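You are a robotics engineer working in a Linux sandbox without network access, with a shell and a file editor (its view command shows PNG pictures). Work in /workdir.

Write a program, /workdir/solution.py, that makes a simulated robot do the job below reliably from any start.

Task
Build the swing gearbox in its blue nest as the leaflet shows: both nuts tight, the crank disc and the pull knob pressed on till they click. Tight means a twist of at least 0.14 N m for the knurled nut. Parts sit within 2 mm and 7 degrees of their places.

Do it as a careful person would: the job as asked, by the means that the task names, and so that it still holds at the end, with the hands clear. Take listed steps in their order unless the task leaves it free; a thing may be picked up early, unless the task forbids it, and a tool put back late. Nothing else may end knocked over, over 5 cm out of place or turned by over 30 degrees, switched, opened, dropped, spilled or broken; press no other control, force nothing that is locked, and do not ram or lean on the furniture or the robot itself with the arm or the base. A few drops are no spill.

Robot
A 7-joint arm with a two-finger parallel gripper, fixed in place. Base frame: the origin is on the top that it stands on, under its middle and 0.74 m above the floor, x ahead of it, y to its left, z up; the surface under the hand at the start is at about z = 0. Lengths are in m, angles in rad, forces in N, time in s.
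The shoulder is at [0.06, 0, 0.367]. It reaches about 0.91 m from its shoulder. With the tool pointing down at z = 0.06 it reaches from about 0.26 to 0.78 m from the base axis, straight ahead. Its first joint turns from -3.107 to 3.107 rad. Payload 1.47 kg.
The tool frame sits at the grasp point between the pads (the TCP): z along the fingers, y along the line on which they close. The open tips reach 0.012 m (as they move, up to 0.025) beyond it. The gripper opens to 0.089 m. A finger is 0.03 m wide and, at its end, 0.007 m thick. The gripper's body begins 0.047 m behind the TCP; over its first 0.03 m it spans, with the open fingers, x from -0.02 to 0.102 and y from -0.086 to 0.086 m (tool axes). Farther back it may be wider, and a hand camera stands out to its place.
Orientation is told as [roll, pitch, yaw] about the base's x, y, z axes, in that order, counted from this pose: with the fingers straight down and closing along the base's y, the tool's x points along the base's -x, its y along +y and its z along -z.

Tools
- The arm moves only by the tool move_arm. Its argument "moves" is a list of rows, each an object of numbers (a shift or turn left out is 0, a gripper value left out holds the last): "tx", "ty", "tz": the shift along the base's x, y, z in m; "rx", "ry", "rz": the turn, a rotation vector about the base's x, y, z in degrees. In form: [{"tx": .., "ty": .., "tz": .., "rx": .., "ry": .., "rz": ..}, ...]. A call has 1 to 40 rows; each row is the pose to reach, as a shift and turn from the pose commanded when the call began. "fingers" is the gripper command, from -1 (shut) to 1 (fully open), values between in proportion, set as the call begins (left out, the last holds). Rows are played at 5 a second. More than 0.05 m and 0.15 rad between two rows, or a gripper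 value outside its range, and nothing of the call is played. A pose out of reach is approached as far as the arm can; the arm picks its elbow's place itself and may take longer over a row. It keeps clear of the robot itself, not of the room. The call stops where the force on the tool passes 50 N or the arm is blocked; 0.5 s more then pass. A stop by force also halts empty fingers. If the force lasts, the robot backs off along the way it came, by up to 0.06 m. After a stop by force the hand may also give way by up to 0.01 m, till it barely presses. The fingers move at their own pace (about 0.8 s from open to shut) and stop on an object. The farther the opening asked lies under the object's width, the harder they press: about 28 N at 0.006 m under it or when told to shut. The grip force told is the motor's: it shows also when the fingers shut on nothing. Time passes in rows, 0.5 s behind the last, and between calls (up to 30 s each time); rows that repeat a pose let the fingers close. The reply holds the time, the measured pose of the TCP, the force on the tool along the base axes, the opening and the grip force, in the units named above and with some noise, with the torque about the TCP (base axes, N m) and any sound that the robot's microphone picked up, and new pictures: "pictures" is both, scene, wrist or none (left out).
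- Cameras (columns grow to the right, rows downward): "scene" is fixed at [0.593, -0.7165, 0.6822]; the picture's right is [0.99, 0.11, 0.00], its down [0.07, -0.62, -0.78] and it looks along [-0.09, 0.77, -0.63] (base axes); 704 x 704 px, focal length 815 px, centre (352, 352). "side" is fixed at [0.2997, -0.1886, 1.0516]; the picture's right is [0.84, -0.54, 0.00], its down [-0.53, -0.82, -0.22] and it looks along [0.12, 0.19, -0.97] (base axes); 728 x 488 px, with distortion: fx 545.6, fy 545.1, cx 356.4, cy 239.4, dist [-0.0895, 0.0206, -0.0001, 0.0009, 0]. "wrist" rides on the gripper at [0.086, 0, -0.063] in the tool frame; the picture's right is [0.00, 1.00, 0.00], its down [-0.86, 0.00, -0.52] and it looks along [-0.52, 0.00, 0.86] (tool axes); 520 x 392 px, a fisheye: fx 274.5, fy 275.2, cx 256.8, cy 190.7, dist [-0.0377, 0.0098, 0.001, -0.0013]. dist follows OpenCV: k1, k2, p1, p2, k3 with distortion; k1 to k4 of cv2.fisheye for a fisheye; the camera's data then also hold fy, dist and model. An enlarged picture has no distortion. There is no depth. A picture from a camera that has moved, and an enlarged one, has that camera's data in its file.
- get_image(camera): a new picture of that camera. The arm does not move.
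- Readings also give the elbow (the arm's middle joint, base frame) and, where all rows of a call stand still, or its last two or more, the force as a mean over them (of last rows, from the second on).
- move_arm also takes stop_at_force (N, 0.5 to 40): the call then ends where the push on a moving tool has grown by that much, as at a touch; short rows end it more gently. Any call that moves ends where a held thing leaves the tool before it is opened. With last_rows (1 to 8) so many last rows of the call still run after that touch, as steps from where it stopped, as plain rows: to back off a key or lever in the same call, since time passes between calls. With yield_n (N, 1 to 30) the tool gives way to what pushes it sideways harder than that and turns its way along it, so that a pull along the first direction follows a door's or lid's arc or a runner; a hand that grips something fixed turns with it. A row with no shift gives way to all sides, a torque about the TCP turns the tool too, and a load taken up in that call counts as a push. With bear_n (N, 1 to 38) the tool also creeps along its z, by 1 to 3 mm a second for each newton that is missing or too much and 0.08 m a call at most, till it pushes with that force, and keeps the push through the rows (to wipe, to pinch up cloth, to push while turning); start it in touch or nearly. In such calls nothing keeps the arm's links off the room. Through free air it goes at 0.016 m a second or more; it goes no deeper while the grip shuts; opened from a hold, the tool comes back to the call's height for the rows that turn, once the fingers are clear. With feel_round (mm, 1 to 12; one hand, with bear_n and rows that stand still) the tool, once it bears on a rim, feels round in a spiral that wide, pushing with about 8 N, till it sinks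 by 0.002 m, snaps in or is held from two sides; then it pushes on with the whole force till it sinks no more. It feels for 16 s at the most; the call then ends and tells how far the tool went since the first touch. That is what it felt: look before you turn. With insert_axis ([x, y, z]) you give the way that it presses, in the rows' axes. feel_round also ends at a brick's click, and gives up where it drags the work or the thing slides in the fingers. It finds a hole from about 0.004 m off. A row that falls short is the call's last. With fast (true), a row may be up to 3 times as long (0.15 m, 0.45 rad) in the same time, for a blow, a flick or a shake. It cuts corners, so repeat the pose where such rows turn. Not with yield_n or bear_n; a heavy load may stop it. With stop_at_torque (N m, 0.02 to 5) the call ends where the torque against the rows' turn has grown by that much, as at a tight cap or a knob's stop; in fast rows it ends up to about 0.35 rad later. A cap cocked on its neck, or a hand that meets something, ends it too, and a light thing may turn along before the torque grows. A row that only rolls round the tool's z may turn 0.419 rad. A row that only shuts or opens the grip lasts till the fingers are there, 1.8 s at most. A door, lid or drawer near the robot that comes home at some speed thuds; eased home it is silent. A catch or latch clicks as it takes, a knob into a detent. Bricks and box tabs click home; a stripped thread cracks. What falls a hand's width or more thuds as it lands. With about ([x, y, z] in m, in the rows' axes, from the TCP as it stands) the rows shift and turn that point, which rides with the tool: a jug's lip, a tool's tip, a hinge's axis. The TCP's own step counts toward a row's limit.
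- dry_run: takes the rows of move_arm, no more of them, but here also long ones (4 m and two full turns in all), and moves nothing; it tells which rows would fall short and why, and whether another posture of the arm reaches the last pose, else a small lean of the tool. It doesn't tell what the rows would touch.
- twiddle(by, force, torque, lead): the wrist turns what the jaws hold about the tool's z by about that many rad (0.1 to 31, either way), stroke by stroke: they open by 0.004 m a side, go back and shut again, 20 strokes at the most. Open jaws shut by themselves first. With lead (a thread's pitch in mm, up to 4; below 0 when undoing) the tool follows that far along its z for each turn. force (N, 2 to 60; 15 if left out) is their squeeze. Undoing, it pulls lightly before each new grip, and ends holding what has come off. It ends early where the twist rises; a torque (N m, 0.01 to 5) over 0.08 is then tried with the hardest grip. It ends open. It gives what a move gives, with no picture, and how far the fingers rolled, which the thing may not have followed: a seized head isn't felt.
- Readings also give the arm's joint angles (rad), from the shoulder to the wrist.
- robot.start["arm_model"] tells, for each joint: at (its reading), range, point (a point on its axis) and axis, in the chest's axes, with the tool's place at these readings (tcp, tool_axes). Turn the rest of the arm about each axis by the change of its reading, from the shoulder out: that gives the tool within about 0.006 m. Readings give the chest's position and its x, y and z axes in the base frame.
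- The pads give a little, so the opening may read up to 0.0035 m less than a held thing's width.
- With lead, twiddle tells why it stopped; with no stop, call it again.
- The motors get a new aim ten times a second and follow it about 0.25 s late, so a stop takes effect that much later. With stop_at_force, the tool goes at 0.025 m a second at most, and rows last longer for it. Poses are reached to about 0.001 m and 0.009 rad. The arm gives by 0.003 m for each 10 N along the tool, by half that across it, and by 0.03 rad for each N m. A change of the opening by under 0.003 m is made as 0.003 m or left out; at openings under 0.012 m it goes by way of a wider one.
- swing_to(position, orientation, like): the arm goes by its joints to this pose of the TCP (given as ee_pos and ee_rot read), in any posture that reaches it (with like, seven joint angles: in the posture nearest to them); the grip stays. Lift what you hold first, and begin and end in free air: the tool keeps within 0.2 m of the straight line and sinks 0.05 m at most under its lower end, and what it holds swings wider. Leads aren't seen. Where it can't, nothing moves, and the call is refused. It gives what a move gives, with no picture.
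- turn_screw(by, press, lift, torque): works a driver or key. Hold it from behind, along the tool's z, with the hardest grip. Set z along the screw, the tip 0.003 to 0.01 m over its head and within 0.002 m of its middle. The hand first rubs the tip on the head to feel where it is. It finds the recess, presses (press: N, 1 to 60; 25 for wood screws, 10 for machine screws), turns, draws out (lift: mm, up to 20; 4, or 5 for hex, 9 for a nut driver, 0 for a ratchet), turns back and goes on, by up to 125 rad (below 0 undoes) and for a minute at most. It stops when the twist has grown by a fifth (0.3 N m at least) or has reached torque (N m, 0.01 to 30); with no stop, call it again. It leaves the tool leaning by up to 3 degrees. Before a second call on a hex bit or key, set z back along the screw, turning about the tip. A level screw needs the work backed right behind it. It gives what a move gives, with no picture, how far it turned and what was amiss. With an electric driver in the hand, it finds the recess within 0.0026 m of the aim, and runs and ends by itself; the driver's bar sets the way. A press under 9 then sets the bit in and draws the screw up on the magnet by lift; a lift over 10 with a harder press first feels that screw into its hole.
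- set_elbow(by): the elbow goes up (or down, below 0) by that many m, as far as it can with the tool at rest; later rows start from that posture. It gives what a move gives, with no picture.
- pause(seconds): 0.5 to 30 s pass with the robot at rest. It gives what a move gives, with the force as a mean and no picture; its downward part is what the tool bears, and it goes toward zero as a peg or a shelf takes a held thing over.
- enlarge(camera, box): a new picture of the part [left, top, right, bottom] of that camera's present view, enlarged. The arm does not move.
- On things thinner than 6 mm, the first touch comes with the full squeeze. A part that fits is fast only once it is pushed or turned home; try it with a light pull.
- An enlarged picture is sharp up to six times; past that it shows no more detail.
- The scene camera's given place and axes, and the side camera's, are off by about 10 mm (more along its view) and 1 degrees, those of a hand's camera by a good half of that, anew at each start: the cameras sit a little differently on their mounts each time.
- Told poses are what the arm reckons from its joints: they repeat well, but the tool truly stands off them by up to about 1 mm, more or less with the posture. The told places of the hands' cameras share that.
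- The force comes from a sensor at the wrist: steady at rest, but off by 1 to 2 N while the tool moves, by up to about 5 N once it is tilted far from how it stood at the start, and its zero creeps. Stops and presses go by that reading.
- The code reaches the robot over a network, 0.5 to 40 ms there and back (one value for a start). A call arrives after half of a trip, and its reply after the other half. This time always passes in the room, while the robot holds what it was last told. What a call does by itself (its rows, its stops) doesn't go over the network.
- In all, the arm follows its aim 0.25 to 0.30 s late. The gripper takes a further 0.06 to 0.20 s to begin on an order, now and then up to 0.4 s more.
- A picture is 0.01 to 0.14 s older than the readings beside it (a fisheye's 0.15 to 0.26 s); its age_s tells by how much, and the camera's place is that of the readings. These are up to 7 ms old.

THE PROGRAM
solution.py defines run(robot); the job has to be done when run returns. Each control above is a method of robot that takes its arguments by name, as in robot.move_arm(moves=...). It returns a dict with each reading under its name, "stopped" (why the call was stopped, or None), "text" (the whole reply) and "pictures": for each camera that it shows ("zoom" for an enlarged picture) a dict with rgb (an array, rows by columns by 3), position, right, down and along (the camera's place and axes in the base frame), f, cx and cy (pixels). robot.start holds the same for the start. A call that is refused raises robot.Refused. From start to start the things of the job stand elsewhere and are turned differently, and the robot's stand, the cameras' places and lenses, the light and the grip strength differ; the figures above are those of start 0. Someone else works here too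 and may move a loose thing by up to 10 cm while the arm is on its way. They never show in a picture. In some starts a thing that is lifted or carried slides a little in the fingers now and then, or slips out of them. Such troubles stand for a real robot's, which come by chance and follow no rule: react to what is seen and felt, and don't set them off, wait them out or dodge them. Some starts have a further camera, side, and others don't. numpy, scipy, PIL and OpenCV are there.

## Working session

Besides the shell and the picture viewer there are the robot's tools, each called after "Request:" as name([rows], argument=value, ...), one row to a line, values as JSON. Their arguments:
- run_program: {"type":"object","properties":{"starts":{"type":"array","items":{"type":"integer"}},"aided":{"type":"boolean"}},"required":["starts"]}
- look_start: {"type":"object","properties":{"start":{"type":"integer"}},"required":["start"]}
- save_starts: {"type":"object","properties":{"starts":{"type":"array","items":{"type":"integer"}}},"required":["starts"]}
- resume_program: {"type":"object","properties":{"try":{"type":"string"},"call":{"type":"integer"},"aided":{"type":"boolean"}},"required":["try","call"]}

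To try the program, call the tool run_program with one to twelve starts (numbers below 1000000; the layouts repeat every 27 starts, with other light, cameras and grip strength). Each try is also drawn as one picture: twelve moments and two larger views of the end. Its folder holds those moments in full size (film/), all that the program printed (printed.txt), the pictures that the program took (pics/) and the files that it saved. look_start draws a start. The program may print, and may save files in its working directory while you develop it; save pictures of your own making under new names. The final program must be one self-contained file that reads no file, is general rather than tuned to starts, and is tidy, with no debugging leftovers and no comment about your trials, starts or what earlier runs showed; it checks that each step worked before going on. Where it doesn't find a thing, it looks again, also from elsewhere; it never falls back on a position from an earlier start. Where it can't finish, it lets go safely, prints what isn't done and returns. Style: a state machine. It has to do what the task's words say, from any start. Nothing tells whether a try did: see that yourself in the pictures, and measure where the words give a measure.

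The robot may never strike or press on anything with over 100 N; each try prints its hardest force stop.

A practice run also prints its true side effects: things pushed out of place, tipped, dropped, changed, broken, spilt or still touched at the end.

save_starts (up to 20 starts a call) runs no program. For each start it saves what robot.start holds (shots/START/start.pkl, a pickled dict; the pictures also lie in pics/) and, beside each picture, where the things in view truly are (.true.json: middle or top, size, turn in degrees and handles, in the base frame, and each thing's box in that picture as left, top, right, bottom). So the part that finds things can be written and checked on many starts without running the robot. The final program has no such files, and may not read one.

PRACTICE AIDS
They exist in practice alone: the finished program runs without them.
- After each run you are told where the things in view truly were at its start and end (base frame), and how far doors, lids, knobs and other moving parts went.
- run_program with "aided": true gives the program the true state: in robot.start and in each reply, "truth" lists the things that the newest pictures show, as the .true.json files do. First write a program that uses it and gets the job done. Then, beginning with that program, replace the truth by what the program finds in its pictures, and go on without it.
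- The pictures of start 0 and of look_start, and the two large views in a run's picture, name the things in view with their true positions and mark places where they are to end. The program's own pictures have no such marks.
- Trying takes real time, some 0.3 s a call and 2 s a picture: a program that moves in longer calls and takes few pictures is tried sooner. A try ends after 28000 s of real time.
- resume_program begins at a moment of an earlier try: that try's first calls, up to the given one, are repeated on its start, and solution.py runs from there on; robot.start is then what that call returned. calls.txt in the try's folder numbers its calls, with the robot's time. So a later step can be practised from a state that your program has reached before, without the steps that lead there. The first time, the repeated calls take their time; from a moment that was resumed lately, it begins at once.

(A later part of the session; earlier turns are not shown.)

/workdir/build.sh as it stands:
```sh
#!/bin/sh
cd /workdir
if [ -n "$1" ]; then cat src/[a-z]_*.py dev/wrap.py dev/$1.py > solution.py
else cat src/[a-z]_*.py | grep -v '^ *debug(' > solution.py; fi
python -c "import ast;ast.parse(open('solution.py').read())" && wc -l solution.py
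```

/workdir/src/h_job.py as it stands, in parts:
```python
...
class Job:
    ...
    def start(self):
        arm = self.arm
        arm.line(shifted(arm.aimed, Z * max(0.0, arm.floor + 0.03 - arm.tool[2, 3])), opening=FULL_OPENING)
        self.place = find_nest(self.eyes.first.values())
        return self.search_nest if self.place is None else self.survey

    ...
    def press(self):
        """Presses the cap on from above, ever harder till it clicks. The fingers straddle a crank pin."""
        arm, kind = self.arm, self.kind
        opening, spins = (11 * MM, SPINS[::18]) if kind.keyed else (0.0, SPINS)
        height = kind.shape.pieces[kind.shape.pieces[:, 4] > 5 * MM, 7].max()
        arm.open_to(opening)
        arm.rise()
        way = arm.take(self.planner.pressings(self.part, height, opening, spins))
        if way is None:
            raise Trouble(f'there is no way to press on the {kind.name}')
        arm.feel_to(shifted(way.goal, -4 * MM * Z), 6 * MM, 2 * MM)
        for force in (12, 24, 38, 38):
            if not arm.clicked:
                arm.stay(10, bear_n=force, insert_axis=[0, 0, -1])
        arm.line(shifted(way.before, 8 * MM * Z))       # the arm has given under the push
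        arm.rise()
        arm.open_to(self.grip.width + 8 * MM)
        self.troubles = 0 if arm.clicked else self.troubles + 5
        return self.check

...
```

```bash
cd /workdir && grep -E "^(STEP|TROUBLE)|#[0-9]+ twid" runs/054_start457/debug.txt | cut -c1-60 | head -50; grep -n "STEP" runs/054_start457/debug.txt; awk '{d=$2-p; p=$2; printf "%s:%s%.1f ", $1, substr($4,1,2), d} END {print ""}' runs/054_start457/calls.txt | fold -w 220
```

```text
STEP steel worm
STEP black crank gear
STEP yellow idler gear
STEP white gear
STEP cover
STEP knurled nut
  #162 twidd {'by': 9.2, 'force': 15, 'torque': 0.19, 'lead'
  #166 twidd {'by': 9.2, 'force': 15, 'torque': 0.19, 'lead'
  #171 twidd {'by': 9.2, 'force': 15, 'torque': 0.19, 'lead'
  #177 twidd {'by': 9.2, 'force': 15, 'torque': 0.19, 'lead'
  #181 twidd {'by': 9.2, 'force': 15, 'torque': 0.19, 'lead'
STEP knurled nut
  #204 twidd {'by': 9.2, 'force': 15, 'torque': 0.19, 'lead'
  #209 twidd {'by': 9.2, 'force': 15, 'torque': 0.19, 'lead'
  #214 twidd {'by': 9.2, 'force': 15, 'torque': 0.19, 'lead'
  #219 twidd {'by': 9.2, 'force': 15, 'torque': 0.19, 'lead'
  #224 twidd {'by': 9.2, 'force': 15, 'torque': 0.19, 'lead'
STEP pull knob
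STEP crank disc
14:STEP steel worm
72:STEP black crank gear
110:STEP yellow idler gear
147:STEP white gear
182:STEP cover
220:STEP knurled nut
275:STEP knurled nut
333:STEP pull knob
388:STEP crank disc
1:mo1.0 2:sw2.1 3:pa1.1 4:ge0.0 5:en0.0 6:sw3.6 7:pa1.0 8:ge0.0 9:en0.1 10:sw2.8 11:pa1.0 12:en0.0 13:sw5.2 14:pa1.0 15:en0.0 16:sw1.7 17:pa1.1 18:en0.0 19:ge0.1 20:sw3.8 21:pa1.0 22:en0.1 23:sw3.1 24:pa1.0 25:en0.0 26:s
w4.2 27:pa1.0 28:en0.1 29:ge0.0 30:sw3.4 31:pa1.0 32:en0.1 33:mo1.9 34:sw2.2 35:pa1.0 36:en0.1 37:mo1.0 38:mo2.4 39:mo1.7 40:mo2.5 41:sw2.1 42:pa1.0 43:en0.1 44:en0.1 45:mo0.9 46:mo1.6 47:mo2.0 48:mo1.5 49:mo1.0 50:mo1.3
 51:pa1.0 52:en0.0 53:sw1.8 54:pa1.0 55:en0.1 56:mo1.8 57:sw1.9 58:pa1.1 59:en0.0 60:mo1.1 61:mo2.2 62:mo1.2 63:mo2.3 64:sw2.0 65:sw1.2 66:pa1.1 67:en0.0 68:en0.1 69:mo1.0 70:mo1.6 71:mo1.5 72:mo2.7 73:mo1.2 74:mo1.4 75:
pa1.0 76:en0.1 77:sw2.4 78:pa1.0 79:en0.0 80:sw3.5 81:pa1.1 82:en0.0 83:mo1.1 84:mo2.0 85:mo1.2 86:mo2.3 87:sw1.0 88:sw1.0 89:pa1.0 90:en0.1 91:en0.1 92:mo1.0 93:mo1.6 94:mo1.2 95:mo2.0 96:mo1.0 97:mo1.0 98:pa1.0 99:en0.
1 100:sw1.7 101:pa1.0 102:en0.1 103:sw4.6 104:pa1.0 105:en0.1 106:mo1.1 107:mo1.8 108:mo1.2 109:mo2.4 110:sw1.5 111:pa1.0 112:en0.1 113:en0.1 114:mo1.0 115:mo1.6 116:mo3.0 117:mo1.0 118:mo1.0 119:pa1.0 120:en0.0 121:sw3.
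1 122:pa1.0 123:en0.0 124:mo3.1 125:sw1.9 126:pa1.0 127:en0.1 128:mo1.1 129:mo2.0 130:mo1.8 131:mo2.4 132:sw2.3 133:pa1.0 134:en0.1 135:en0.1 136:mo1.0 137:mo1.7 138:mo1.7 139:mo0.9 140:mo1.5 141:mo1.6 142:mo1.2 143:pa1.
1 144:en0.0 145:sw2.8 146:pa1.1 147:en0.0 148:mo2.1 149:sw1.9 150:pa1.0 151:en0.0 152:mo1.1 153:mo2.4 154:mo1.2 155:mo2.4 156:sw1.7 157:pa1.1 158:en0.0 159:en0.1 160:mo1.1 161:mo2.1 162:tw29.6 163:mo0.9 164:sw4.0 165:mo1
.2 166:tw29.9 167:mo1.9 168:sw2.4 169:sw2.3 170:mo1.3 171:tw30.2 172:mo1.0 173:sw1.6 174:sw1.9 175:sw2.5 176:mo1.2 177:tw30.3 178:mo1.0 179:sw4.0 180:mo1.4 181:tw16.4 182:mo1.0 183:pa1.0 184:en0.1 185:sw2.5 186:pa1.1 187
:en0.0 188:sw2.0 189:sw1.5 190:pa1.0 191:en0.0 192:mo1.1 193:mo2.4 194:mo1.2 195:mo2.4 196:sw1.4 197:pa1.0 198:en0.0 199:en0.2 200:mo1.1 201:mo1.2 202:mo1.3 203:mo1.5 204:tw29.8 205:mo1.0 206:sw2.0 207:sw2.3 208:mo1.4 20
9:tw30.1 210:mo1.0 211:sw2.1 212:sw2.3 213:mo1.4 214:tw29.6 215:mo1.1 216:sw2.0 217:sw2.3 218:mo1.6 219:tw30.1 220:mo1.0 221:sw2.0 222:sw2.4 223:mo1.6 224:tw25.6 225:mo1.0 226:pa1.0 227:en0.1 228:sw1.9 229:pa1.0 230:en0.
1 231:mo4.7 232:sw2.2 233:pa1.0 234:en0.1 235:mo1.1 236:mo2.2 237:mo1.8 238:mo2.4 239:sw1.2 240:sw1.0 241:pa1.1 242:en0.0 243:en0.2 244:mo1.0 245:mo1.1 246:mo1.4 247:mo1.2 248:pa1.1 249:en0.0 250:mo4.0 251:mo1.0 252:mo1.
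0 253:pa1.0 254:en0.1 255:mo1.7 256:sw1.1 257:sw1.1 258:mo1.6 259:mo2.6 260:mo0.9 261:mo1.4 262:pa1.0 263:en0.1 264:sw2.9 265:pa1.1 266:en0.0 267:mo1.7 268:sw1.2 269:pa1.1 270:en0.0 271:mo1.4 272:mo2.4 273:mo1.8 274:mo2.
6 275:sw2.6 276:pa1.1 277:en0.0 278:en0.5 279:mo1.1 280:mo1.4 281:mo1.3 282:mo1.2 283:pa1.1 284:en0.0 285:mo7.3 286:mo1.4 287:mo1.0 288:pa1.0 289:en0.1 290:mo1.9 291:sw2.0 292:mo2.6 293:mo2.6 294:mo2.6 295:mo0.8 296:mo1.
3 297:pa1.0 298:en0.0 299:mo1.7 300:mo1.4 
```

```bash
cd /workdir && cat > solution.py <<'E'
def run(robot):
    print(robot.start['text'][:900])
    raise SystemExit('probe only')
E
```

```text
(no output)
```

Request:
resume_program(try="053_start457", call=270)

```text
start 457: the program crashed; ended at 610 s after 0 calls; force stops 1, the hardest at 58 N; side effects: gb crank is still touched; picture: runs/055_start457/film.png
truly, at the start (base frame, m): crank gear middle [0.413, 0.054, 0.017], turned -83.0 degrees; idler gear middle [0.412, -0.072, 0.01], turned 118.0 degrees; worm gear middle [0.363, -0.277, 0.018], turned 10.0 degrees; steel worm middle [0.245, 0.224, 0.004], turned 149.0 degrees; gearbox cover middle [0.367, -0.373, 0.014], turned 172.0 degrees; knurled nut middle [0.294, -0.304, 0.006], turned -154.0 degrees; knurled nut middle [0.462, -0.266, 0.006], turned 170.0 degrees; crank disc middle [0.501, -0.314, 0.009], turned -79.0 degrees; pull knob middle [0.254, -0.035, 0.01], turned -126.0 degrees; gearbox leaflet middle [0.597, -0.048, 0.133], turned -85.0 degrees; gearbox plate middle [0.32, -0.119, 0.028], turned -84.0 degrees
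truly, at the end (base frame, m): crank gear middle [0.323, -0.146, 0.031], turned -123.0 degrees; idler gear middle [0.32, -0.119, 0.024], turned 86.0 degrees; worm gear middle [0.317, -0.094, 0.032], turned 51.0 degrees; steel worm middle [0.315, -0.075, 0.028], turned 96.0 degrees; gearbox cover middle [0.32, -0.12, 0.027], turned -84.0 degrees; knurled nut middle [0.344, -0.164, 0.045], turned -154.0 degrees; knurled nut middle [0.298, -0.113, 0.045], turned 130.0 degrees; crank disc middle [0.323, -0.146, 0.049], turned -81.0 degrees; pull knob middle [0.317, -0.094, 0.052], turned -97.0 degrees; gearbox plate middle [0.32, -0.12, 0.028], turned -84.0 degrees; gearbox leaflet middle [0.597, -0.048, 0.133], turned -85.0 degrees
clock: 609.6
ee_pos: [0.324, -0.146, 0.0763]
ee_rot: [0.002, -0.004, 1.721]
wrist_force: [-1.5, 0.4, 3.5]
mean force: [-9.71, 5.92, 36.42]
ft_torque: [-0.02, -0.08, 0.0]
opening: 0.0108
gripper_force: 0.1
joint angles: [-0.476, 0.147, -0.023, 2.833, 0.03, 0.164, 0.892]
elbow: [0.1441, -0.0451, 0.649]
joints allow a turn about the tool's z of: [2.967, -4.887]
chest position: [-0.0, -0.0, 0.367]
chest axes: [[1.0, 0.0, 0.0], [0.0, 1.0, 0.0], [0.0, 0.0, 1.0]]
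heard: snap
stops so far: 1, the hardest at 58 N
stopped in row 8: the force on the tool passed its limit at 58 N (the readings are from after the stop); the commanded pose is now the measured one
probe only
```

```bash
cd /workdir && ./build.sh && cmp solution.py dev/good_053.py.txt && echo same
```

```text
2022 solution.py
same
```

```bash
cd /workdir && grep -h "bear_n" runs/*/debug.txt | grep -v feel_round | grep -E "snap|click" | sed -E "s/.*'bear_n': ([0-9]+).* o([0-9.]+) .*/\1 \2/" | awk '{k=($2>0.005)?"disc":"knob"; c[k" "$1]++} END {for (i in c) print i, c[i]}' | sort; echo; grep -h "passed its limit" runs/*/debug.txt | cut -c1-260 | tail -12; echo; grep -H "'bear_n': 38" runs/*/debug.txt | sed -E "s/'insert_axis[^}]*//" | cut -c1-230 | tail -14
```

```text
disc 12 7
disc 24 50
disc 38 22
knob 12 12
knob 24 50
knob 38 15

  #312 twidd {'by': 20, 'force': 15, 'torque': 0.19, 'lead': 0.8} t448.8 w928 c48 p[0.1838, -0.2109, 0.0783] r[ 0.04 -0.03  1.63] F[-0.4, -1.6, 2.0] o0.0 g22.6 {'mean force': [-9.13, 10.92, 49.89], 'fingers rolled': 16.057, 'strokes': 6} the force on the tool 
  #22 move_1 {'fingers': -1.0} t30.6 w54 c4 p[0.298, 0.1762, 0.0394] r[ 0.    0.   -2.03] F[0.0, -0.6, 0.0] o0.0 g20.3 {'mean force': [1.26, -1.19, 8.97]} stopped in row 1: the force on the tool passed its limit at 62 N (the readings are from after the stop); 
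  #243 swing  t590.9 w1715 c36 p[0.451, -0.0368, 0.0932] r[ 0.06 -0.02  1.54] F[-2.2, -1.1, -1.3] o0.0 g22.7  the force on the tool passed its limit at 66 N (the readings are from after the stop); the commanded pose is n  dq 0.31
TROUBLE stopped on the way: the force on the tool passed its limit at 66 N (the readings are from after the stop); the commanded pose is now the measured one
  #62 swing  t80.0 w112 c8 p[-0.2378, 0.5015, 0.1696] r[0.   0.   2.01] F[4.7, -1.7, 1.9] o0.0421 g0.0  the force on the tool passed its limit at 94 N (the readings are from after the stop); the commanded pose is n  dq 0.10
<run_path>.Trouble: stopped on the way: the force on the tool passed its limit at 94 N (the readings are from after the stop); the commanded pose is now the measured one
  #184 swing  t253.2 w406 c52 p[0.3001, -0.3108, 0.0854] r[-0.    0.02 -2.19] F[-0.6, 1.2, 1.2] o0.068 g0.6  the force on the tool passed its limit at 63 N (the readings are from after the stop); the commanded pose is n  dq 0.46
TROUBLE stopped on the way: the force on the tool passed its limit at 63 N (the readings are from after the stop); the commanded pose is now the measured one
  #310 swing  t689.9 w1312 c54 p[0.2639, 0.1404, 0.0981] r[-0.04 -0.04 -2.29] F[-6.4, 5.2, 4.5] o0.0391 g4.3  the force on the tool passed its limit at 62 N (the readings are from after the stop); the commanded pose is n  dq 0.56
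TROUBLE stopped on the way: the force on the tool passed its limit at 62 N (the readings are from after the stop); the commanded pose is now the measured one

runs/030_start385/debug.txt:  #271 move_10 {'bear_n': 38, } t616.2 w1160 c32 p[0.2054, -0.1925, 0.086] r[-0.   0.   0.6] F[-1.0, 2.1, 36.0] o0.0 g22.3 {'heard': 'snap', 'mean force': [-1.06, 2.2, 36.39]}  
runs/030_start388/debug.txt:  #368 move_10 {'bear_n': 38, } t704.9 w1412 c49 p[0.2591, 0.1163, 0.0754] r[-0.13  0.04  2.41] F[-5.6, -5.5, 40.3] o0.0077 g6.9 {'heard': 'snap', 'mean force': [-5.42, -5.16, 37.09]}  
runs/030_start393/debug.txt:  #305 move_10 {'bear_n': 38, } t684.8 w1299 c53 p[0.2459, 0.1602, 0.0861] r[ 0.  -0.  -2.3] F[-6.5, -6.7, 38.3] o0.0 g21.9 {'heard': 'snap', 'mean force': [-6.0, -7.21, 37.44]}  
runs/030_start393/debug.txt:  #348 move_10 {'bear_n': 38, } t745.3 w1412 c64 p[0.2844, 0.1255, 0.0756] r[0.   0.   2.48] F[-8.9, -5.0, 39.4] o0.0092 g8.8 {'heard': 'snap', 'mean force': [-8.33, -4.43, 37.21]}  
runs/030_start399/debug.txt:  #274 move_10 {'bear_n': 38, } t616.7 w1176 c34 p[0.4691, -0.0921, 0.0758] r[ 0.   -0.    2.28] F[-12.8, 4.1, 39.2] o0.0071 g1.6 {'heard': 'snap', 'mean force': [-12.73, 3.86, 36.91]}  
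runs/031_start410/debug.txt:  #269 move_10 {'bear_n': 38, } t605.4 w1116 c28 p[0.2886, 0.0389, 0.086] r[ 0.   -0.    1.21] F[-2.7, -1.4, 38.6] o0.0 g21.8 {'heard': 'snap', 'mean force': [-2.5, -1.62, 36.88]}  
runs/031_start417/debug.txt:  #283 move_10 {'bear_n': 38, } t600.4 w1151 c25 p[0.2626, -0.2748, 0.0757] r[0.   0.   1.55] F[-5.4, 7.7, 37.8] o0.0095 g10.0 {'heard': 'snap', 'mean force': [-4.97, 7.6, 37.16]}  
runs/032_start386/debug.txt:  #342 move_10 {'bear_n': 38, } t728.6 w1470 c38 p[0.2029, -0.1695, 0.0753] r[-0.    0.   -1.67] F[-0.9, 2.1, 38.1] o0.0115 g2.3 {'heard': 'snap', 'mean force': [-0.69, 2.15, 36.87]}  
runs/042_start438/debug.txt:  #317 move_10 {'bear_n': 38, } t854.9 w1575 c39 p[0.2501, 0.0447, 0.0858] r[ 0.    0.   -1.33] F[-1.7, -0.7, 40.3] o0.0 g22.1 {'heard': 'snap', 'mean force': [-1.68, -0.68, 37.35]}  
runs/047_start438/debug.txt:  #386 move_10 {'bear_n': 38, } t1068.7 w2180 c60 p[0.2505, 0.0443, 0.0859] r[ 0.    0.01 -1.33] F[-1.2, -0.9, 37.8] o0.0 g21.9 {'heard': 'snap', 'mean force': [-1.18, -0.99, 36.8]}  
runs/047_start467/debug.txt:  #315 move_10 {'bear_n': 38, } t705.5 w1585 c47 p[0.2082, -0.1176, 0.0861] r[-0.    0.    0.46] F[-1.9, 1.7, 37.5] o0.0 g22.4 {'heard': 'snap', 'mean force': [-1.97, 1.65, 37.08]}  
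runs/047_start469/debug.txt:  #321 move_10 {'bear_n': 38, } t664.1 w1493 c31 p[0.2254, 0.1544, 0.086] r[0.   0.   1.39] F[-2.3, -1.7, 39.2] o0.0 g22.4 {'heard': 'snap', 'mean force': [-2.03, -2.13, 36.69]}  
runs/047_start469/debug.txt:  #356 move_10 {'bear_n': 38, } t713.6 w1604 c36 p[0.2591, 0.1167, 0.0752] r[-0.13  0.04  2.42] F[-4.5, -5.0, 38.4] o0.0084 g4.8 {'heard': 'snap', 'mean force': [-4.31, -4.79, 36.38]}  
runs/047_start472/debug.txt:  #305 move_10 {'bear_n': 38, } t674.0 w1414 c50 p[0.75, 0.0839, 0.0765] r[ 0.   -0.    3.09] F[-22.1, -1.6, 37.9] o0.0111 g2.1 {'heard': 'snap', 'mean force': [-21.39, -1.77, 36.22]}  
```

```bash
cd /workdir && grep -l "passed its limit" runs/*/debug.txt; grep -l "passed its limit" runs/*/printed.txt
```

```text
runs/013_start61/debug.txt
runs/013_start75/debug.txt
runs/017_start3/debug.txt
runs/026_start333/debug.txt
runs/030_start393/debug.txt
runs/008_start23/printed.txt
runs/013_start75/printed.txt
runs/017_start3/printed.txt
runs/026_start333/printed.txt
runs/030_start393/printed.txt
runs/055_start457/printed.txt
```

```bash
cd /workdir && cat src/f_bench.py src/g_plan.py
```

```text
# ---------------------------------------------------------------- the bench

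def hull_of(mask):
    """The convex hull of a mask's larger patches."""
    points = cv2.findNonZero(cv2.erode(np.uint8(mask), np.ones((5, 5))))
    hull = np.zeros(mask.shape, np.uint8)
    return (hull if points is None else cv2.fillConvexPoly(hull, cv2.convexHull(points), 1)) > 0


def grown(mask, pixels):
    """A mask, grown (or shrunk, below 0) by so many pixels."""
    if pixels < 0:
        return ~grown(~mask, -pixels)
    return cv2.distanceTransform(np.uint8(~mask), cv2.DIST_L2, 3) <= pixels


def weighed(image, stencil):
    return cv2.filter2D(image, -1, stencil, borderType=cv2.BORDER_REPLICATE)


def likeness_of(body, view, image):
    """How well a part's outline is filled with what resembles it in the image, and set off from what is round it."""
    outline, pixels = view.outline(body), MM * view.scale(body.middle)
    inside, band = grown(outline, -0.5 * pixels), grown(outline, 3.5 * pixels) & ~grown(outline, pixels)
    unlabelled = body.shape is COVER and view.sample(view.clear() & ~view.mask('red'), apply(body.pose, ON_LABEL)).all()
    return image[inside].mean() - image[band].mean() if inside.any() and band.any() and not unlabelled else 0.0


def tumbled(guesses, views, images):
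    """A part near the best of the guesses, any way up, so that its outline covers what resembles it in the images."""
    gains = [(image - 0.4) / view.scale(guesses[0].middle) ** 2 for view, image in zip(views, images)]
    random = np.random.default_rng(0)

    def merit(trial):
        return sum(gain[view.outline(trial)].sum() for view, gain in zip(views, gains))

    def jolted(trial, shift, turn):
        T = turned(trial.pose, random.normal(0, turn, 3), trial.points.mean(0))
        return Body(trial.shape, shifted(T, random.normal(0, shift, 3)))

    def improved(best, shift, turn):
        most = merit(best)
        for share in np.geomspace(1, 0.1, 150):
            trial = jolted(best, share * shift, share * turn)
            best, most = max((best, most), (trial, merit(trial)), key=lambda item: item[1])
        return best

    body = improved(max(guesses, key=merit), 8 * MM, 0)
    starts = [body] * 3 + sorted((jolted(body, 0, 1.5) for _ in range(200)), key=merit)[-8:]
    return sorted((improved(start, 4 * MM, 15 * DEG) for start in starts), key=merit)[-5:]


class Bench:
    """The nest and the racks, what has been built so far, and a map of the loose things round them."""

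    CELL = 2 * MM
    CORNER = np.array([-0.6, -0.5])
    LIKENESS = np.float32([0, 0, 0.45, 1])      # of the four layers to the part that is sought

    def __init__(self, nest, plate, furniture):
        self.nest, self.racks, self.furniture = Body(NEST, nest), Body(RACKS, nest), furniture
        self.plate = plate
        self.built = [Body(PLATE, pose())]      # in the plate's frame
        xs, ys = np.meshgrid(*[np.arange(low, -low, self.CELL) for low in self.CORNER])
        self.grid = apply(nest, np.dstack([xs, ys, 0 * xs]))
        self.taken = np.ones(xs.shape, bool)    # cells that have not been seen to be free
        self.gaps = np.zeros(xs.shape)

    def assembly(self, plate=None):
        return [Body(body.shape, (self.plate if plate is None else plate) @ body.pose) for body in self.built]

    def fixtures(self):
        return [self.nest, self.racks, *self.assembly()]

    def surface(self, points):
        """The height of what a part would rest on under these points; thin pins do not count."""
        heights = np.arange(0.5, 40) * MM
        columns = (np.asarray(points) * [1, 1, 0])[..., None, None, :] + np.outer(heights, Z)
        columns = columns + np.array([X, -X, Y, -Y])[:, None] * 2.6 * MM
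        solid = np.any([body.distance(columns) < 0 for body in self.fixtures()], 0)
        return np.where(solid, heights + 0.5 * MM, 0).max(-1).min(-1)

    def settled(self, body):
        """The body as it would come to rest from there, tipping over any edge under it."""
        points = body.points[::3]
        arms = points - body.middle
        best = linprog([1, 0, 0], -np.c_[np.ones(len(arms)), arms[:, 1], -arms[:, 0]],
                       points[:, 2] - self.surface(points), bounds=[(None, None), (-0.45, 0.45), (-0.45, 0.45)]).x
        return Body(body.shape, shifted(turned(body.pose, np.r_[best[1:], 0], body.middle), best[0] * Z))

    def sunk(self, body):
        """How deep a body reaches into what is under it; below 0 if it floats."""
        points = body.points[::3]
        return np.max(self.surface(points) - points[:, 2])

    def rested(self, body, view):
        """The body, moved along the line of sight till it just touches what is under it."""
        sight, lack = body.middle - view.eye[:3, 3], self.sunk(body)
        return Body(body.shape, shifted(body.pose, sight / sight[2] * lack)) if abs(lack) < 8 * MM else body

    def layers(self, view, kind):
        """For each pixel: 0 hidden, 1 background, 2 some loose thing, 3 a loose thing of this kind's colour."""
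        alike = view.mask(kind.colour) & view.clear([Body(RACK_POSTS, self.nest.pose)])
        gearbox = ~view.clear(self.assembly())
        background = view.mask('mat') | (view.mask('blue') & ~view.clear([self.nest])) | self.bare_racks(view)
        twins = [LABEL] * (kind.colour == 'red') + [body for body in self.built if body.shape is kind.shape]
        twins = [Body(body.shape, self.plate @ body.pose) for body in twins]
        free = view.clear(ROBOT + self.furniture[:2] + twins) & hull_of(background)
        if kind is COVER_KIND:
            alike &= ~gearbox
        else:
            if kind.colour in ('grey', 'white'):
                alike = np.where(gearbox, view.mask('grey') & self.unlike_plate(view, kind), alike)
            background = np.where(grown(gearbox, -4), ~alike, background | (gearbox & ~alike))
        return np.uint8(free) * (1 + ~background + (~background & alike))

    def bare_racks(self, view):
        """The pixels of the cream racks, less those of a white or grey part, which is bluer in the same shade."""
        blue = view.tint[..., 1] - 0.05 * view.tint[..., 2]
        cream = view.mask('cream') & view.clear() & ~view.clear([self.racks])
        return cream & (blue < max(0.06, np.percentile(blue[cream], 70) + 0.025)) if cream.any() else cream

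    def unlike_plate(self, view, kind):
        """Where a colourless part stands out from the grey plate: steel is rougher to look at, white is warmer."""
        plate, *parts = self.assembly()
        bare, pixels = view.outline(plate) & view.clear(parts) & view.mask('grey'), MM * view.scale(plate.middle)
        red, blue, light = np.moveaxis(view.tint, -1, 0)
        if not bare.any():
            return bare
        if kind.shiny:
            rough = np.abs(light - cv2.GaussianBlur(light, (0, 0), 0.7 * pixels)) > 0.035
            return grown(grown(rough, 1.5 * pixels), -3 * pixels)
        warmth = cv2.GaussianBlur(red - blue, (0, 0), 0.6 * pixels)
        return warmth > np.median(warmth[bare]) + 0.055

    def note(self, view, part=None):
        """Brings the map up to date with a view; the part that is about to be taken is left out."""
        layers = self.layers(view, COVER_KIND)
        bulky = cv2.blur(np.float32(layers > 1), (1 + int(16 * MM * view.scale(self.racks.middle)),) * 2) > 0.35
        known = ~view.clear([self.nest, *self.assembly()]) | (~view.clear([self.racks]) & ~bulky)
        if part is not None:
            known |= grown(view.outline(part), 3 * MM * view.scale(part.middle))
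        layers[known & view.clear()] = 1
        seen = view.sample(layers, self.grid + 3 * MM * Z)
        loose = cv2.morphologyEx(np.uint8(seen > 1), cv2.MORPH_OPEN, np.ones((3, 3)))
        self.taken = np.where(seen > 0, loose > 0, self.taken)
        self.gaps = (cv2.distanceTransform(np.uint8(~self.taken), cv2.DIST_L2, 5) - 0.5) * self.CELL

    def distance(self, points):
        """The distance from points to the loose things on the map."""
        cells = np.rint((apply(inverse(self.nest.pose), points)[..., :2] - self.CORNER) / self.CELL).astype(int)
        column, row = np.moveaxis(np.clip(cells, 0, np.array(self.gaps.shape[::-1]) - 1), -1, 0)
        return np.maximum(self.gaps[row, column], points[..., 2] - Arm.CLUTTER + 3 * MM)

    def stencils(self, outline):
        """For each turn of an outline on the grid: the turn, its inside and a band round it."""
        half = int(np.linalg.norm(outline) * MM / 2 / self.CELL) + 6
        u, v = np.meshgrid(*[np.arange(-half, half + 1) * self.CELL / MM] * 2)
        for yaw in np.arange(0, np.pi, 10 * DEG if len(outline) > 1 else np.pi):
            a, b = u * np.cos(yaw) + v * np.sin(yaw), v * np.cos(yaw) - u * np.sin(yaw)
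            out = np.hypot(a, b) - outline[0] / 2
            if len(outline) > 1:
                out = np.maximum(np.abs(a) - outline[0] / 2, np.abs(b) - outline[1] / 2)
            yield yaw, *[np.float32(mask / mask.sum()) for mask in (out < -0.5, (out > 2.5) & (out < 9))]

    def leads(self, kind, views, least):
        """The places where these views show something at least so like a part of this kind, best first."""
        layers = np.array([view.sample(self.layers(view, kind), self.grid + kind.face * MM * Z) for view in views])
        count = (layers > 0).sum(0)
        like = np.float32(self.LIKENESS[layers].sum(0) / np.maximum(count, 1))
        inner, outer = np.where(count, like, np.float32(0.2)), np.where(count, like, np.float32(0.3))
        yaws, scores = zip(*[(yaw, weighed(inner, inside) - weighed(outer, band))
                             for yaw, inside, band in self.stencils(kind.outline)])
        score, turn, found = np.max(scores, 0), np.argmax(scores, 0), []
        while len(found) < 4 and score.max() > least:
            cell = np.unravel_index(score.argmax(), score.shape)
            point = self.grid[cell]
            found.append(flat(*point[:2], self.surface(point), yaw_of(self.nest.pose) + yaws[turn[cell]]))
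            score[np.linalg.norm(self.grid - point, axis=2) < 0.8 * kind.outline[0] * MM] = 0
        return found

    def resemblance(self, view, kind):
        """How much each pixel looks like a part of this kind, from 0 to 1."""
        layers = self.layers(view, kind)
        return np.where(layers, self.LIKENESS[layers], 0.5)

    def identify(self, kind, place, views, disturbed):
        """The part, in the pose that best explains what the views show at a place; or None.

        Unless it has been disturbed, or fits badly, it is taken to be the right way up.
        """
        def tried(body, shift, rise, tilt, handicap):
            yaw = 5 * DEG if kind.keyed or angle_between(body.pose[:3, 2], Z) > 20 * DEG else 0
            body, support = fit_body(by_label(body, views), pictures, np.array([shift, shift, rise]) * MM,
                                     (tilt * DEG, tilt * DEG, yaw), self.fixtures())
            likeness = min(likeness_of(body, view, image) for view, image in zip(views, images))
            handicap += 0.025 * len(views) * np.clip(self.sunk(body) / MM - 1.2, 0, 6)
            return support + likeness - handicap, support, likeness, body

        def in_sight(spot, tilt):
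            """The part at rest as on that spot, but moved level into the first view's line of sight of the place."""
            body = kind.lying(spot, tilt)
            bulk, seen = body.points.mean(0), views[0].project(np.r_[place[:2, 3], kind.face * MM])
            return Body(body.shape, shifted(body.pose, views[0].ground(seen, bulk[2]) - bulk))

        images = [self.resemblance(view, kind) for view in views]
        pictures = [view.silhouette(image == 1) if kind.shiny else view for view, image in zip(views, images)]
        trials = [tried(kind.lying(place), 2.5, 0.7, 0.2, 0)]
        settled = self.settled(trials[0][-1])
        if kind.tilt(settled.pose) > 2 * DEG or gap_between(settled.pose, trials[0][-1].pose) > 2.5 * MM:
            trials.append(tried(settled, 1.5, 1.5, 3, 0))
        if disturbed or max(trial[0] for trial in trials) < 1.2:
            trials += [tried(in_sight(place @ spin, tilt), 3, 1, 2, 0.02 if disturbed else 0.1)
                       for tilt in kind.falls for spin in SPINS[::36 if tilt == 180 else 2]]
        loose = [trial[-1] for trial in sorted(trials, key=lambda trial: -trial[0])[:3]]
        if disturbed and len(views) > 2:
            loose += tumbled([in_sight(flat(0, 0, z * MM, yaw_of(place)), 0) for z in range(0, 50, 5)], views, images)
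        trials += [tried(body, 2.5, 3, 7, 0.26 / len(views)) for body in loose]
        _, support, likeness, body = max(trials, key=lambda trial: trial[0] - (trial[-1].points[:, 2].min() < -8 * MM))
        debug('identify', kind.name, [np.round(t[1:3], 2).tolist() for t in trials[:3]], len(trials), round(support, 2), round(likeness, 2), body.middle, round(kind.tilt(body.pose) / DEG))
        if support + likeness < 0.9 + 0.15 * kind.shiny or support + 3 * likeness < 1.8:
            return None
        body = by_pin(by_label(body, views), views[-1])
        if len(views) == 1:
            return self.rested(body, views[0])
        return Body(body.shape, shifted(body.pose, Z * max(0.0, -body.points[:, 2].min())))

    def sight(self, view, blockers=()):
        """The poses of the plate and the nest as this view has them; notes how the plate now lies in the nest."""
        def moved(x):
            return shifted(turned(pose(), x[3:6], self.nest.middle), x[:3]), self.plate @ flat(x[6], x[7], 0, x[8])

        def scene(x):
            drift, plate = moved(x)
            return [(view, view.eye, Body(b.shape, drift @ b.pose)) for b in (self.nest, *self.assembly(plate))]

        spread = np.r_[[MM] * 3, [0.15 * DEG] * 3, 0.7 * MM, 0.7 * MM, 0.5 * DEG]
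        x, support = fit(scene, spread, [*blockers, self.nest, *self.assembly()])
        debug('sight', round(support, 2), np.round(x / np.r_[[MM] * 3, [DEG] * 3, MM, MM, DEG], 2))
        if support < 0.25:
            raise Trouble('the nest was not seen well')
        drift, self.plate = moved(x)
        return drift @ self.plate, drift @ self.nest.pose


# ---------------------------------------------------------------- choosing poses

@dataclass
class Way:
    """A pose for the hand, the pose in free air that it is reached from, and the arm's posture there."""
    cost: float
    index: int
    goal: np.ndarray
    before: np.ndarray
    q: np.ndarray


class Planner:
    """Chooses how to take a part and how to put it down, by clearance, reach and uprightness."""

    SLACK = 9 * MM                              # by how much the fingers are wider than a part they pass
    LEAN = 47 * DEG                             # the most that the hand leans,
    STOOP = 62 * DEG                            # unless it has to reach under something
    REGRIP = 9.0                                # the demerit of putting a part down to take it anew
    STROKE = 2.3                                # how far the wrist rolls in one stroke on a nut

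    def __init__(self, arm, bench):
        self.arm, self.bench = arm, bench

    def beside(self, tools, opening):
        """The room to spare by the furniture, and by the robot's body, which the arm keeps some way off."""
        return np.minimum(room(tools, opening, self.arm.furniture) - 2 * MM, room(tools, opening, ROBOT) - 4 * MM)

    def ways(self, goals, openings, bodies, lean=LEAN, load=None, upward=False, waived=0.0):
        """The ways to these poses from free air, along the fingers or straight down, best first.

        Some of the room to spare may be waived, as the hand goes the last stretch by feel.
        """
        arm, goals = self.arm, np.asarray(goals)
        leans = np.arccos(np.clip(-goals[:, 2, 2], -1, 1))
        index = np.flatnonzero(leans < lean)
        for opening in openings:
            index = index[room(goals[index], opening, [], 0.0) > 0.7 * MM]
        if not len(index):
            return []
        backs = np.tile(Z, (len(index), 1)) if upward else -goals[index, :3, 2]
        befores = arm.cleared(goals[index], backs, max(openings), load)
        gap = np.min([room(goals[index], opening, bodies) for opening in openings]
                     + [room(goals[index] + share * (befores - goals[index]), max(openings), bodies)
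                        for share in (0.2, 0.45)], 0)
        beside = np.min([self.beside(T, max(openings)) for T in np.linspace(goals[index], befores, 4)], 0)
        costs = sum(weight * np.maximum(1 - least / wanted, 0) ** 2
                    for weight, least, wanted in [(4, gap, 5 * MM), (3, beside, 20 * MM), (8, beside, 6 * MM)])
        free = np.minimum(gap - 0.3 * MM, beside) > -waived
        if not free.any():
            return []
        index, befores, costs = index[free], befores[free], costs[free] + 0.05 * leans[index[free]] / DEG
        which, q, strain = arm.chain.postures(goals[index])
        if not len(which):
            return []
        above, more = arm.chain.solve(befores[which], q)
        costs = costs[which] + np.maximum(strain, more)
        costs[np.minimum(arm.arm_room(q), arm.arm_room(above)) < 0.01 - 4 * waived] = np.inf
        return [Way(costs[i], index[which[i]], goals[index[which[i]]], befores[which[i]], above[i])
                for i in np.argsort(costs) if np.isfinite(costs[i])]

    def seatings(self, step, tool, width, suits=lambda way: True):
        """The ways to seat a part that the tool holds so, by its symmetric turns; at a pinch, a little aslant."""
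        bench, kind, screwed = self.bench, step.kind, step.fastening == 'screw'
        if screwed and np.linalg.norm(tool[:2, 3] - tool[:2, 2] * (tool[2, 3] - 8 * MM) / tool[2, 2]) > 2 * MM:
            return []
        seat, found = shifted(bench.plate @ step.seat, step.landing * MM * Z), []
        for slant in sorted(either_way(np.arange(0, step.slant + 1, 1.5))[::-1], key=abs):
            goals = turned(seat, np.cross(outward(seat[:3, 3]), Z) * slant * DEG) @ kind.symmetry @ tool
            ways = self.ways(goals, (width, width + 7 * MM), [bench.nest, *bench.assembly()], step.lean * DEG,
                             Body(kind.shape, inverse(tool)), upward=True)
            for way in filter(suits, ways):
                way.cost += 3 * abs(slant) / step.slant + (self.rolling(way, width + 8 * MM) if screwed else 0)
                if np.isfinite(way.cost):
                    found.append(way)
            if any(way.cost < self.REGRIP for way in found):
                break
        return found

    def rolling(self, way, opening):
        """The demerit of a pose to turn a nut from: the hand should be upright and have ample room for a stroke."""
        stroke = way.goal @ [flat(0, 0, 0, a) for a in np.linspace(0, self.STROKE, 10)]
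        if way.q[6] > self.arm.chain.high[6] - self.STROKE - 0.2 or self.beside(stroke, opening).min() < 4 * MM:
            return np.inf
        by_column = room([*stroke, stroke[-1] @ SPINS[3]], opening, ROBOT[1:2])
        return 0.8 * angle_between(way.goal[:3, 2], -Z) / DEG + 0.1 * np.maximum(40 - by_column / MM, 0).sum()

    def pickings(self, step, part, tried):
        """Grips and ways to take a part, best first: clear of all else if may be, otherwise on looser terms."""
        fixtures = self.bench.fixtures()
        return (self.pickings_clear_of([*fixtures, self.bench], step, part, tried)
                or self.pickings_clear_of(fixtures, step, part, tried)
                or self.pickings_clear_of(fixtures, step, part, tried, lean=self.STOOP, waived=2.5 * MM))

    def pickings_clear_of(self, bodies, step, part, tried, **terms):
        """Grips and ways to take a part without touching these bodies, best first.

        Those from which it can be seated directly are preferred, and those unlike the grips tried in vain.
        """
        kind, found = step.kind, []

        def regrip(grip):
            """The demerit of a grip that is too steep to seat the part with."""
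            lean = np.arccos(np.clip(-(step.seat @ kind.symmetry @ grip.tool)[:, 2, 2].min(), -1, 1)) / DEG
            return (lean > step.lean) * (self.REGRIP + 0.1 * np.clip(lean - self.LEAN / DEG, 0, 30))

        def least(grip):
            return grip.cost + regrip(grip) + sum(2 + 2 * (other.pitch == grip.pitch) + (other is grip)
                                                  for other in tried if other.width == grip.width)

        for grip in sorted(kind.grips, key=least):
            if found and least(grip) > 0.8 * min(way.cost for _, way in found):
                break
            ways = self.ways(part.pose @ kind.symmetry @ grip.tool, (grip.width, grip.width + self.SLACK),
                             bodies, **terms)
            seatings = self.seatings(step, grip.tool, grip.width) if ways else []
            for way in ways:
                onward = [seating.cost + 0.3 * effort(way.q, seating.q) for seating in seatings
                          if seating.index == way.index or not kind.keyed]
                way.cost += least(grip) + min(onward + [self.REGRIP * (not regrip(grip))])
                found.append((grip, way))
        return sorted(found, key=lambda item: item[1].cost + 0.3 * effort(self.arm.q, item[1].q))

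    def pressings(self, cap, height, opening, spins):
        """The ways to set the fingertips on the top of a cap; if the hand must lean, it leans across their edge."""
        top = apply(cap.pose, height * Z)
        goals = [turned(flat(*top, yaw_of(cap.pose)) @ spin, np.cross(outward(top), Z) * lean * DEG)
                 @ DOWN @ pose(-fingertip(opening) * Z) for lean in (0, 4, 8, 12) for spin in spins]
        ways = self.ways(goals, (opening,), self.bench.assembly(), upward=True)
        for way in ways:
            way.cost += 20 * abs(way.goal[2, 0])
        return ways

    def set_downs(self, kind, load, width):
        """The ways to put the held part down on a free spot, as nearly upright as the hand can lean."""
        bench, tool = self.bench, self.arm.tool
        upright = min((pose(turn=Y * lean * DEG) @ DOWN for lean in sorted(range(-45, 46), key=abs)),
                      key=lambda T: round(kind.tilt(T @ load.pose) / (1.5 * DEG)))
        height = max(-apply(upright, load.points)[:, 2].min(), MM - room([upright], width, [], 0.0)[0])
        upright = shifted(upright, np.r_[-apply(upright, load.middle)[:2], height])
        spots = bench.grid[::10, ::10].reshape(-1, 3)
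        gaps = np.min([body.distance(spots + 3 * MM * Z) for body in [bench, *bench.fixtures()]], 0)
        gaps = np.min([gaps, *[body.distance(spots + 0.07 * Z) - 0.06 for body in bench.furniture + ROBOT]], 0)
        costs = (np.linalg.norm(spots - tool[:3, 3], axis=1) + 5 * np.maximum(kind.shape.radius + 0.05 - gaps, 0)
                 + 3 * np.maximum(np.abs(np.linalg.norm((spots - SHOULDER)[:, :2], axis=1) - 0.45) - 0.12, 0))
        goals = [pose(spot * [1, 1, 0]) @ spin @ upright
                 for spot in spots[np.argsort(costs)[:8:2]] for spin in SPINS[::2]]
        return self.ways(goals, (width, width + self.SLACK), [*bench.fixtures(), bench], load=load, upward=True)
```

```bash
cd /workdir && sed -i 's/for force in (12, 24, 38, 38):/for force in (12, 22, 31, 38, 38):/' src/h_job.py && ./build.sh && diff solution.py dev/good_053.py.txt
```

```text
2022 solution.py
1932c1932
<         for force in (12, 22, 31, 38, 38):
---
>         for force in (12, 24, 38, 38):
```

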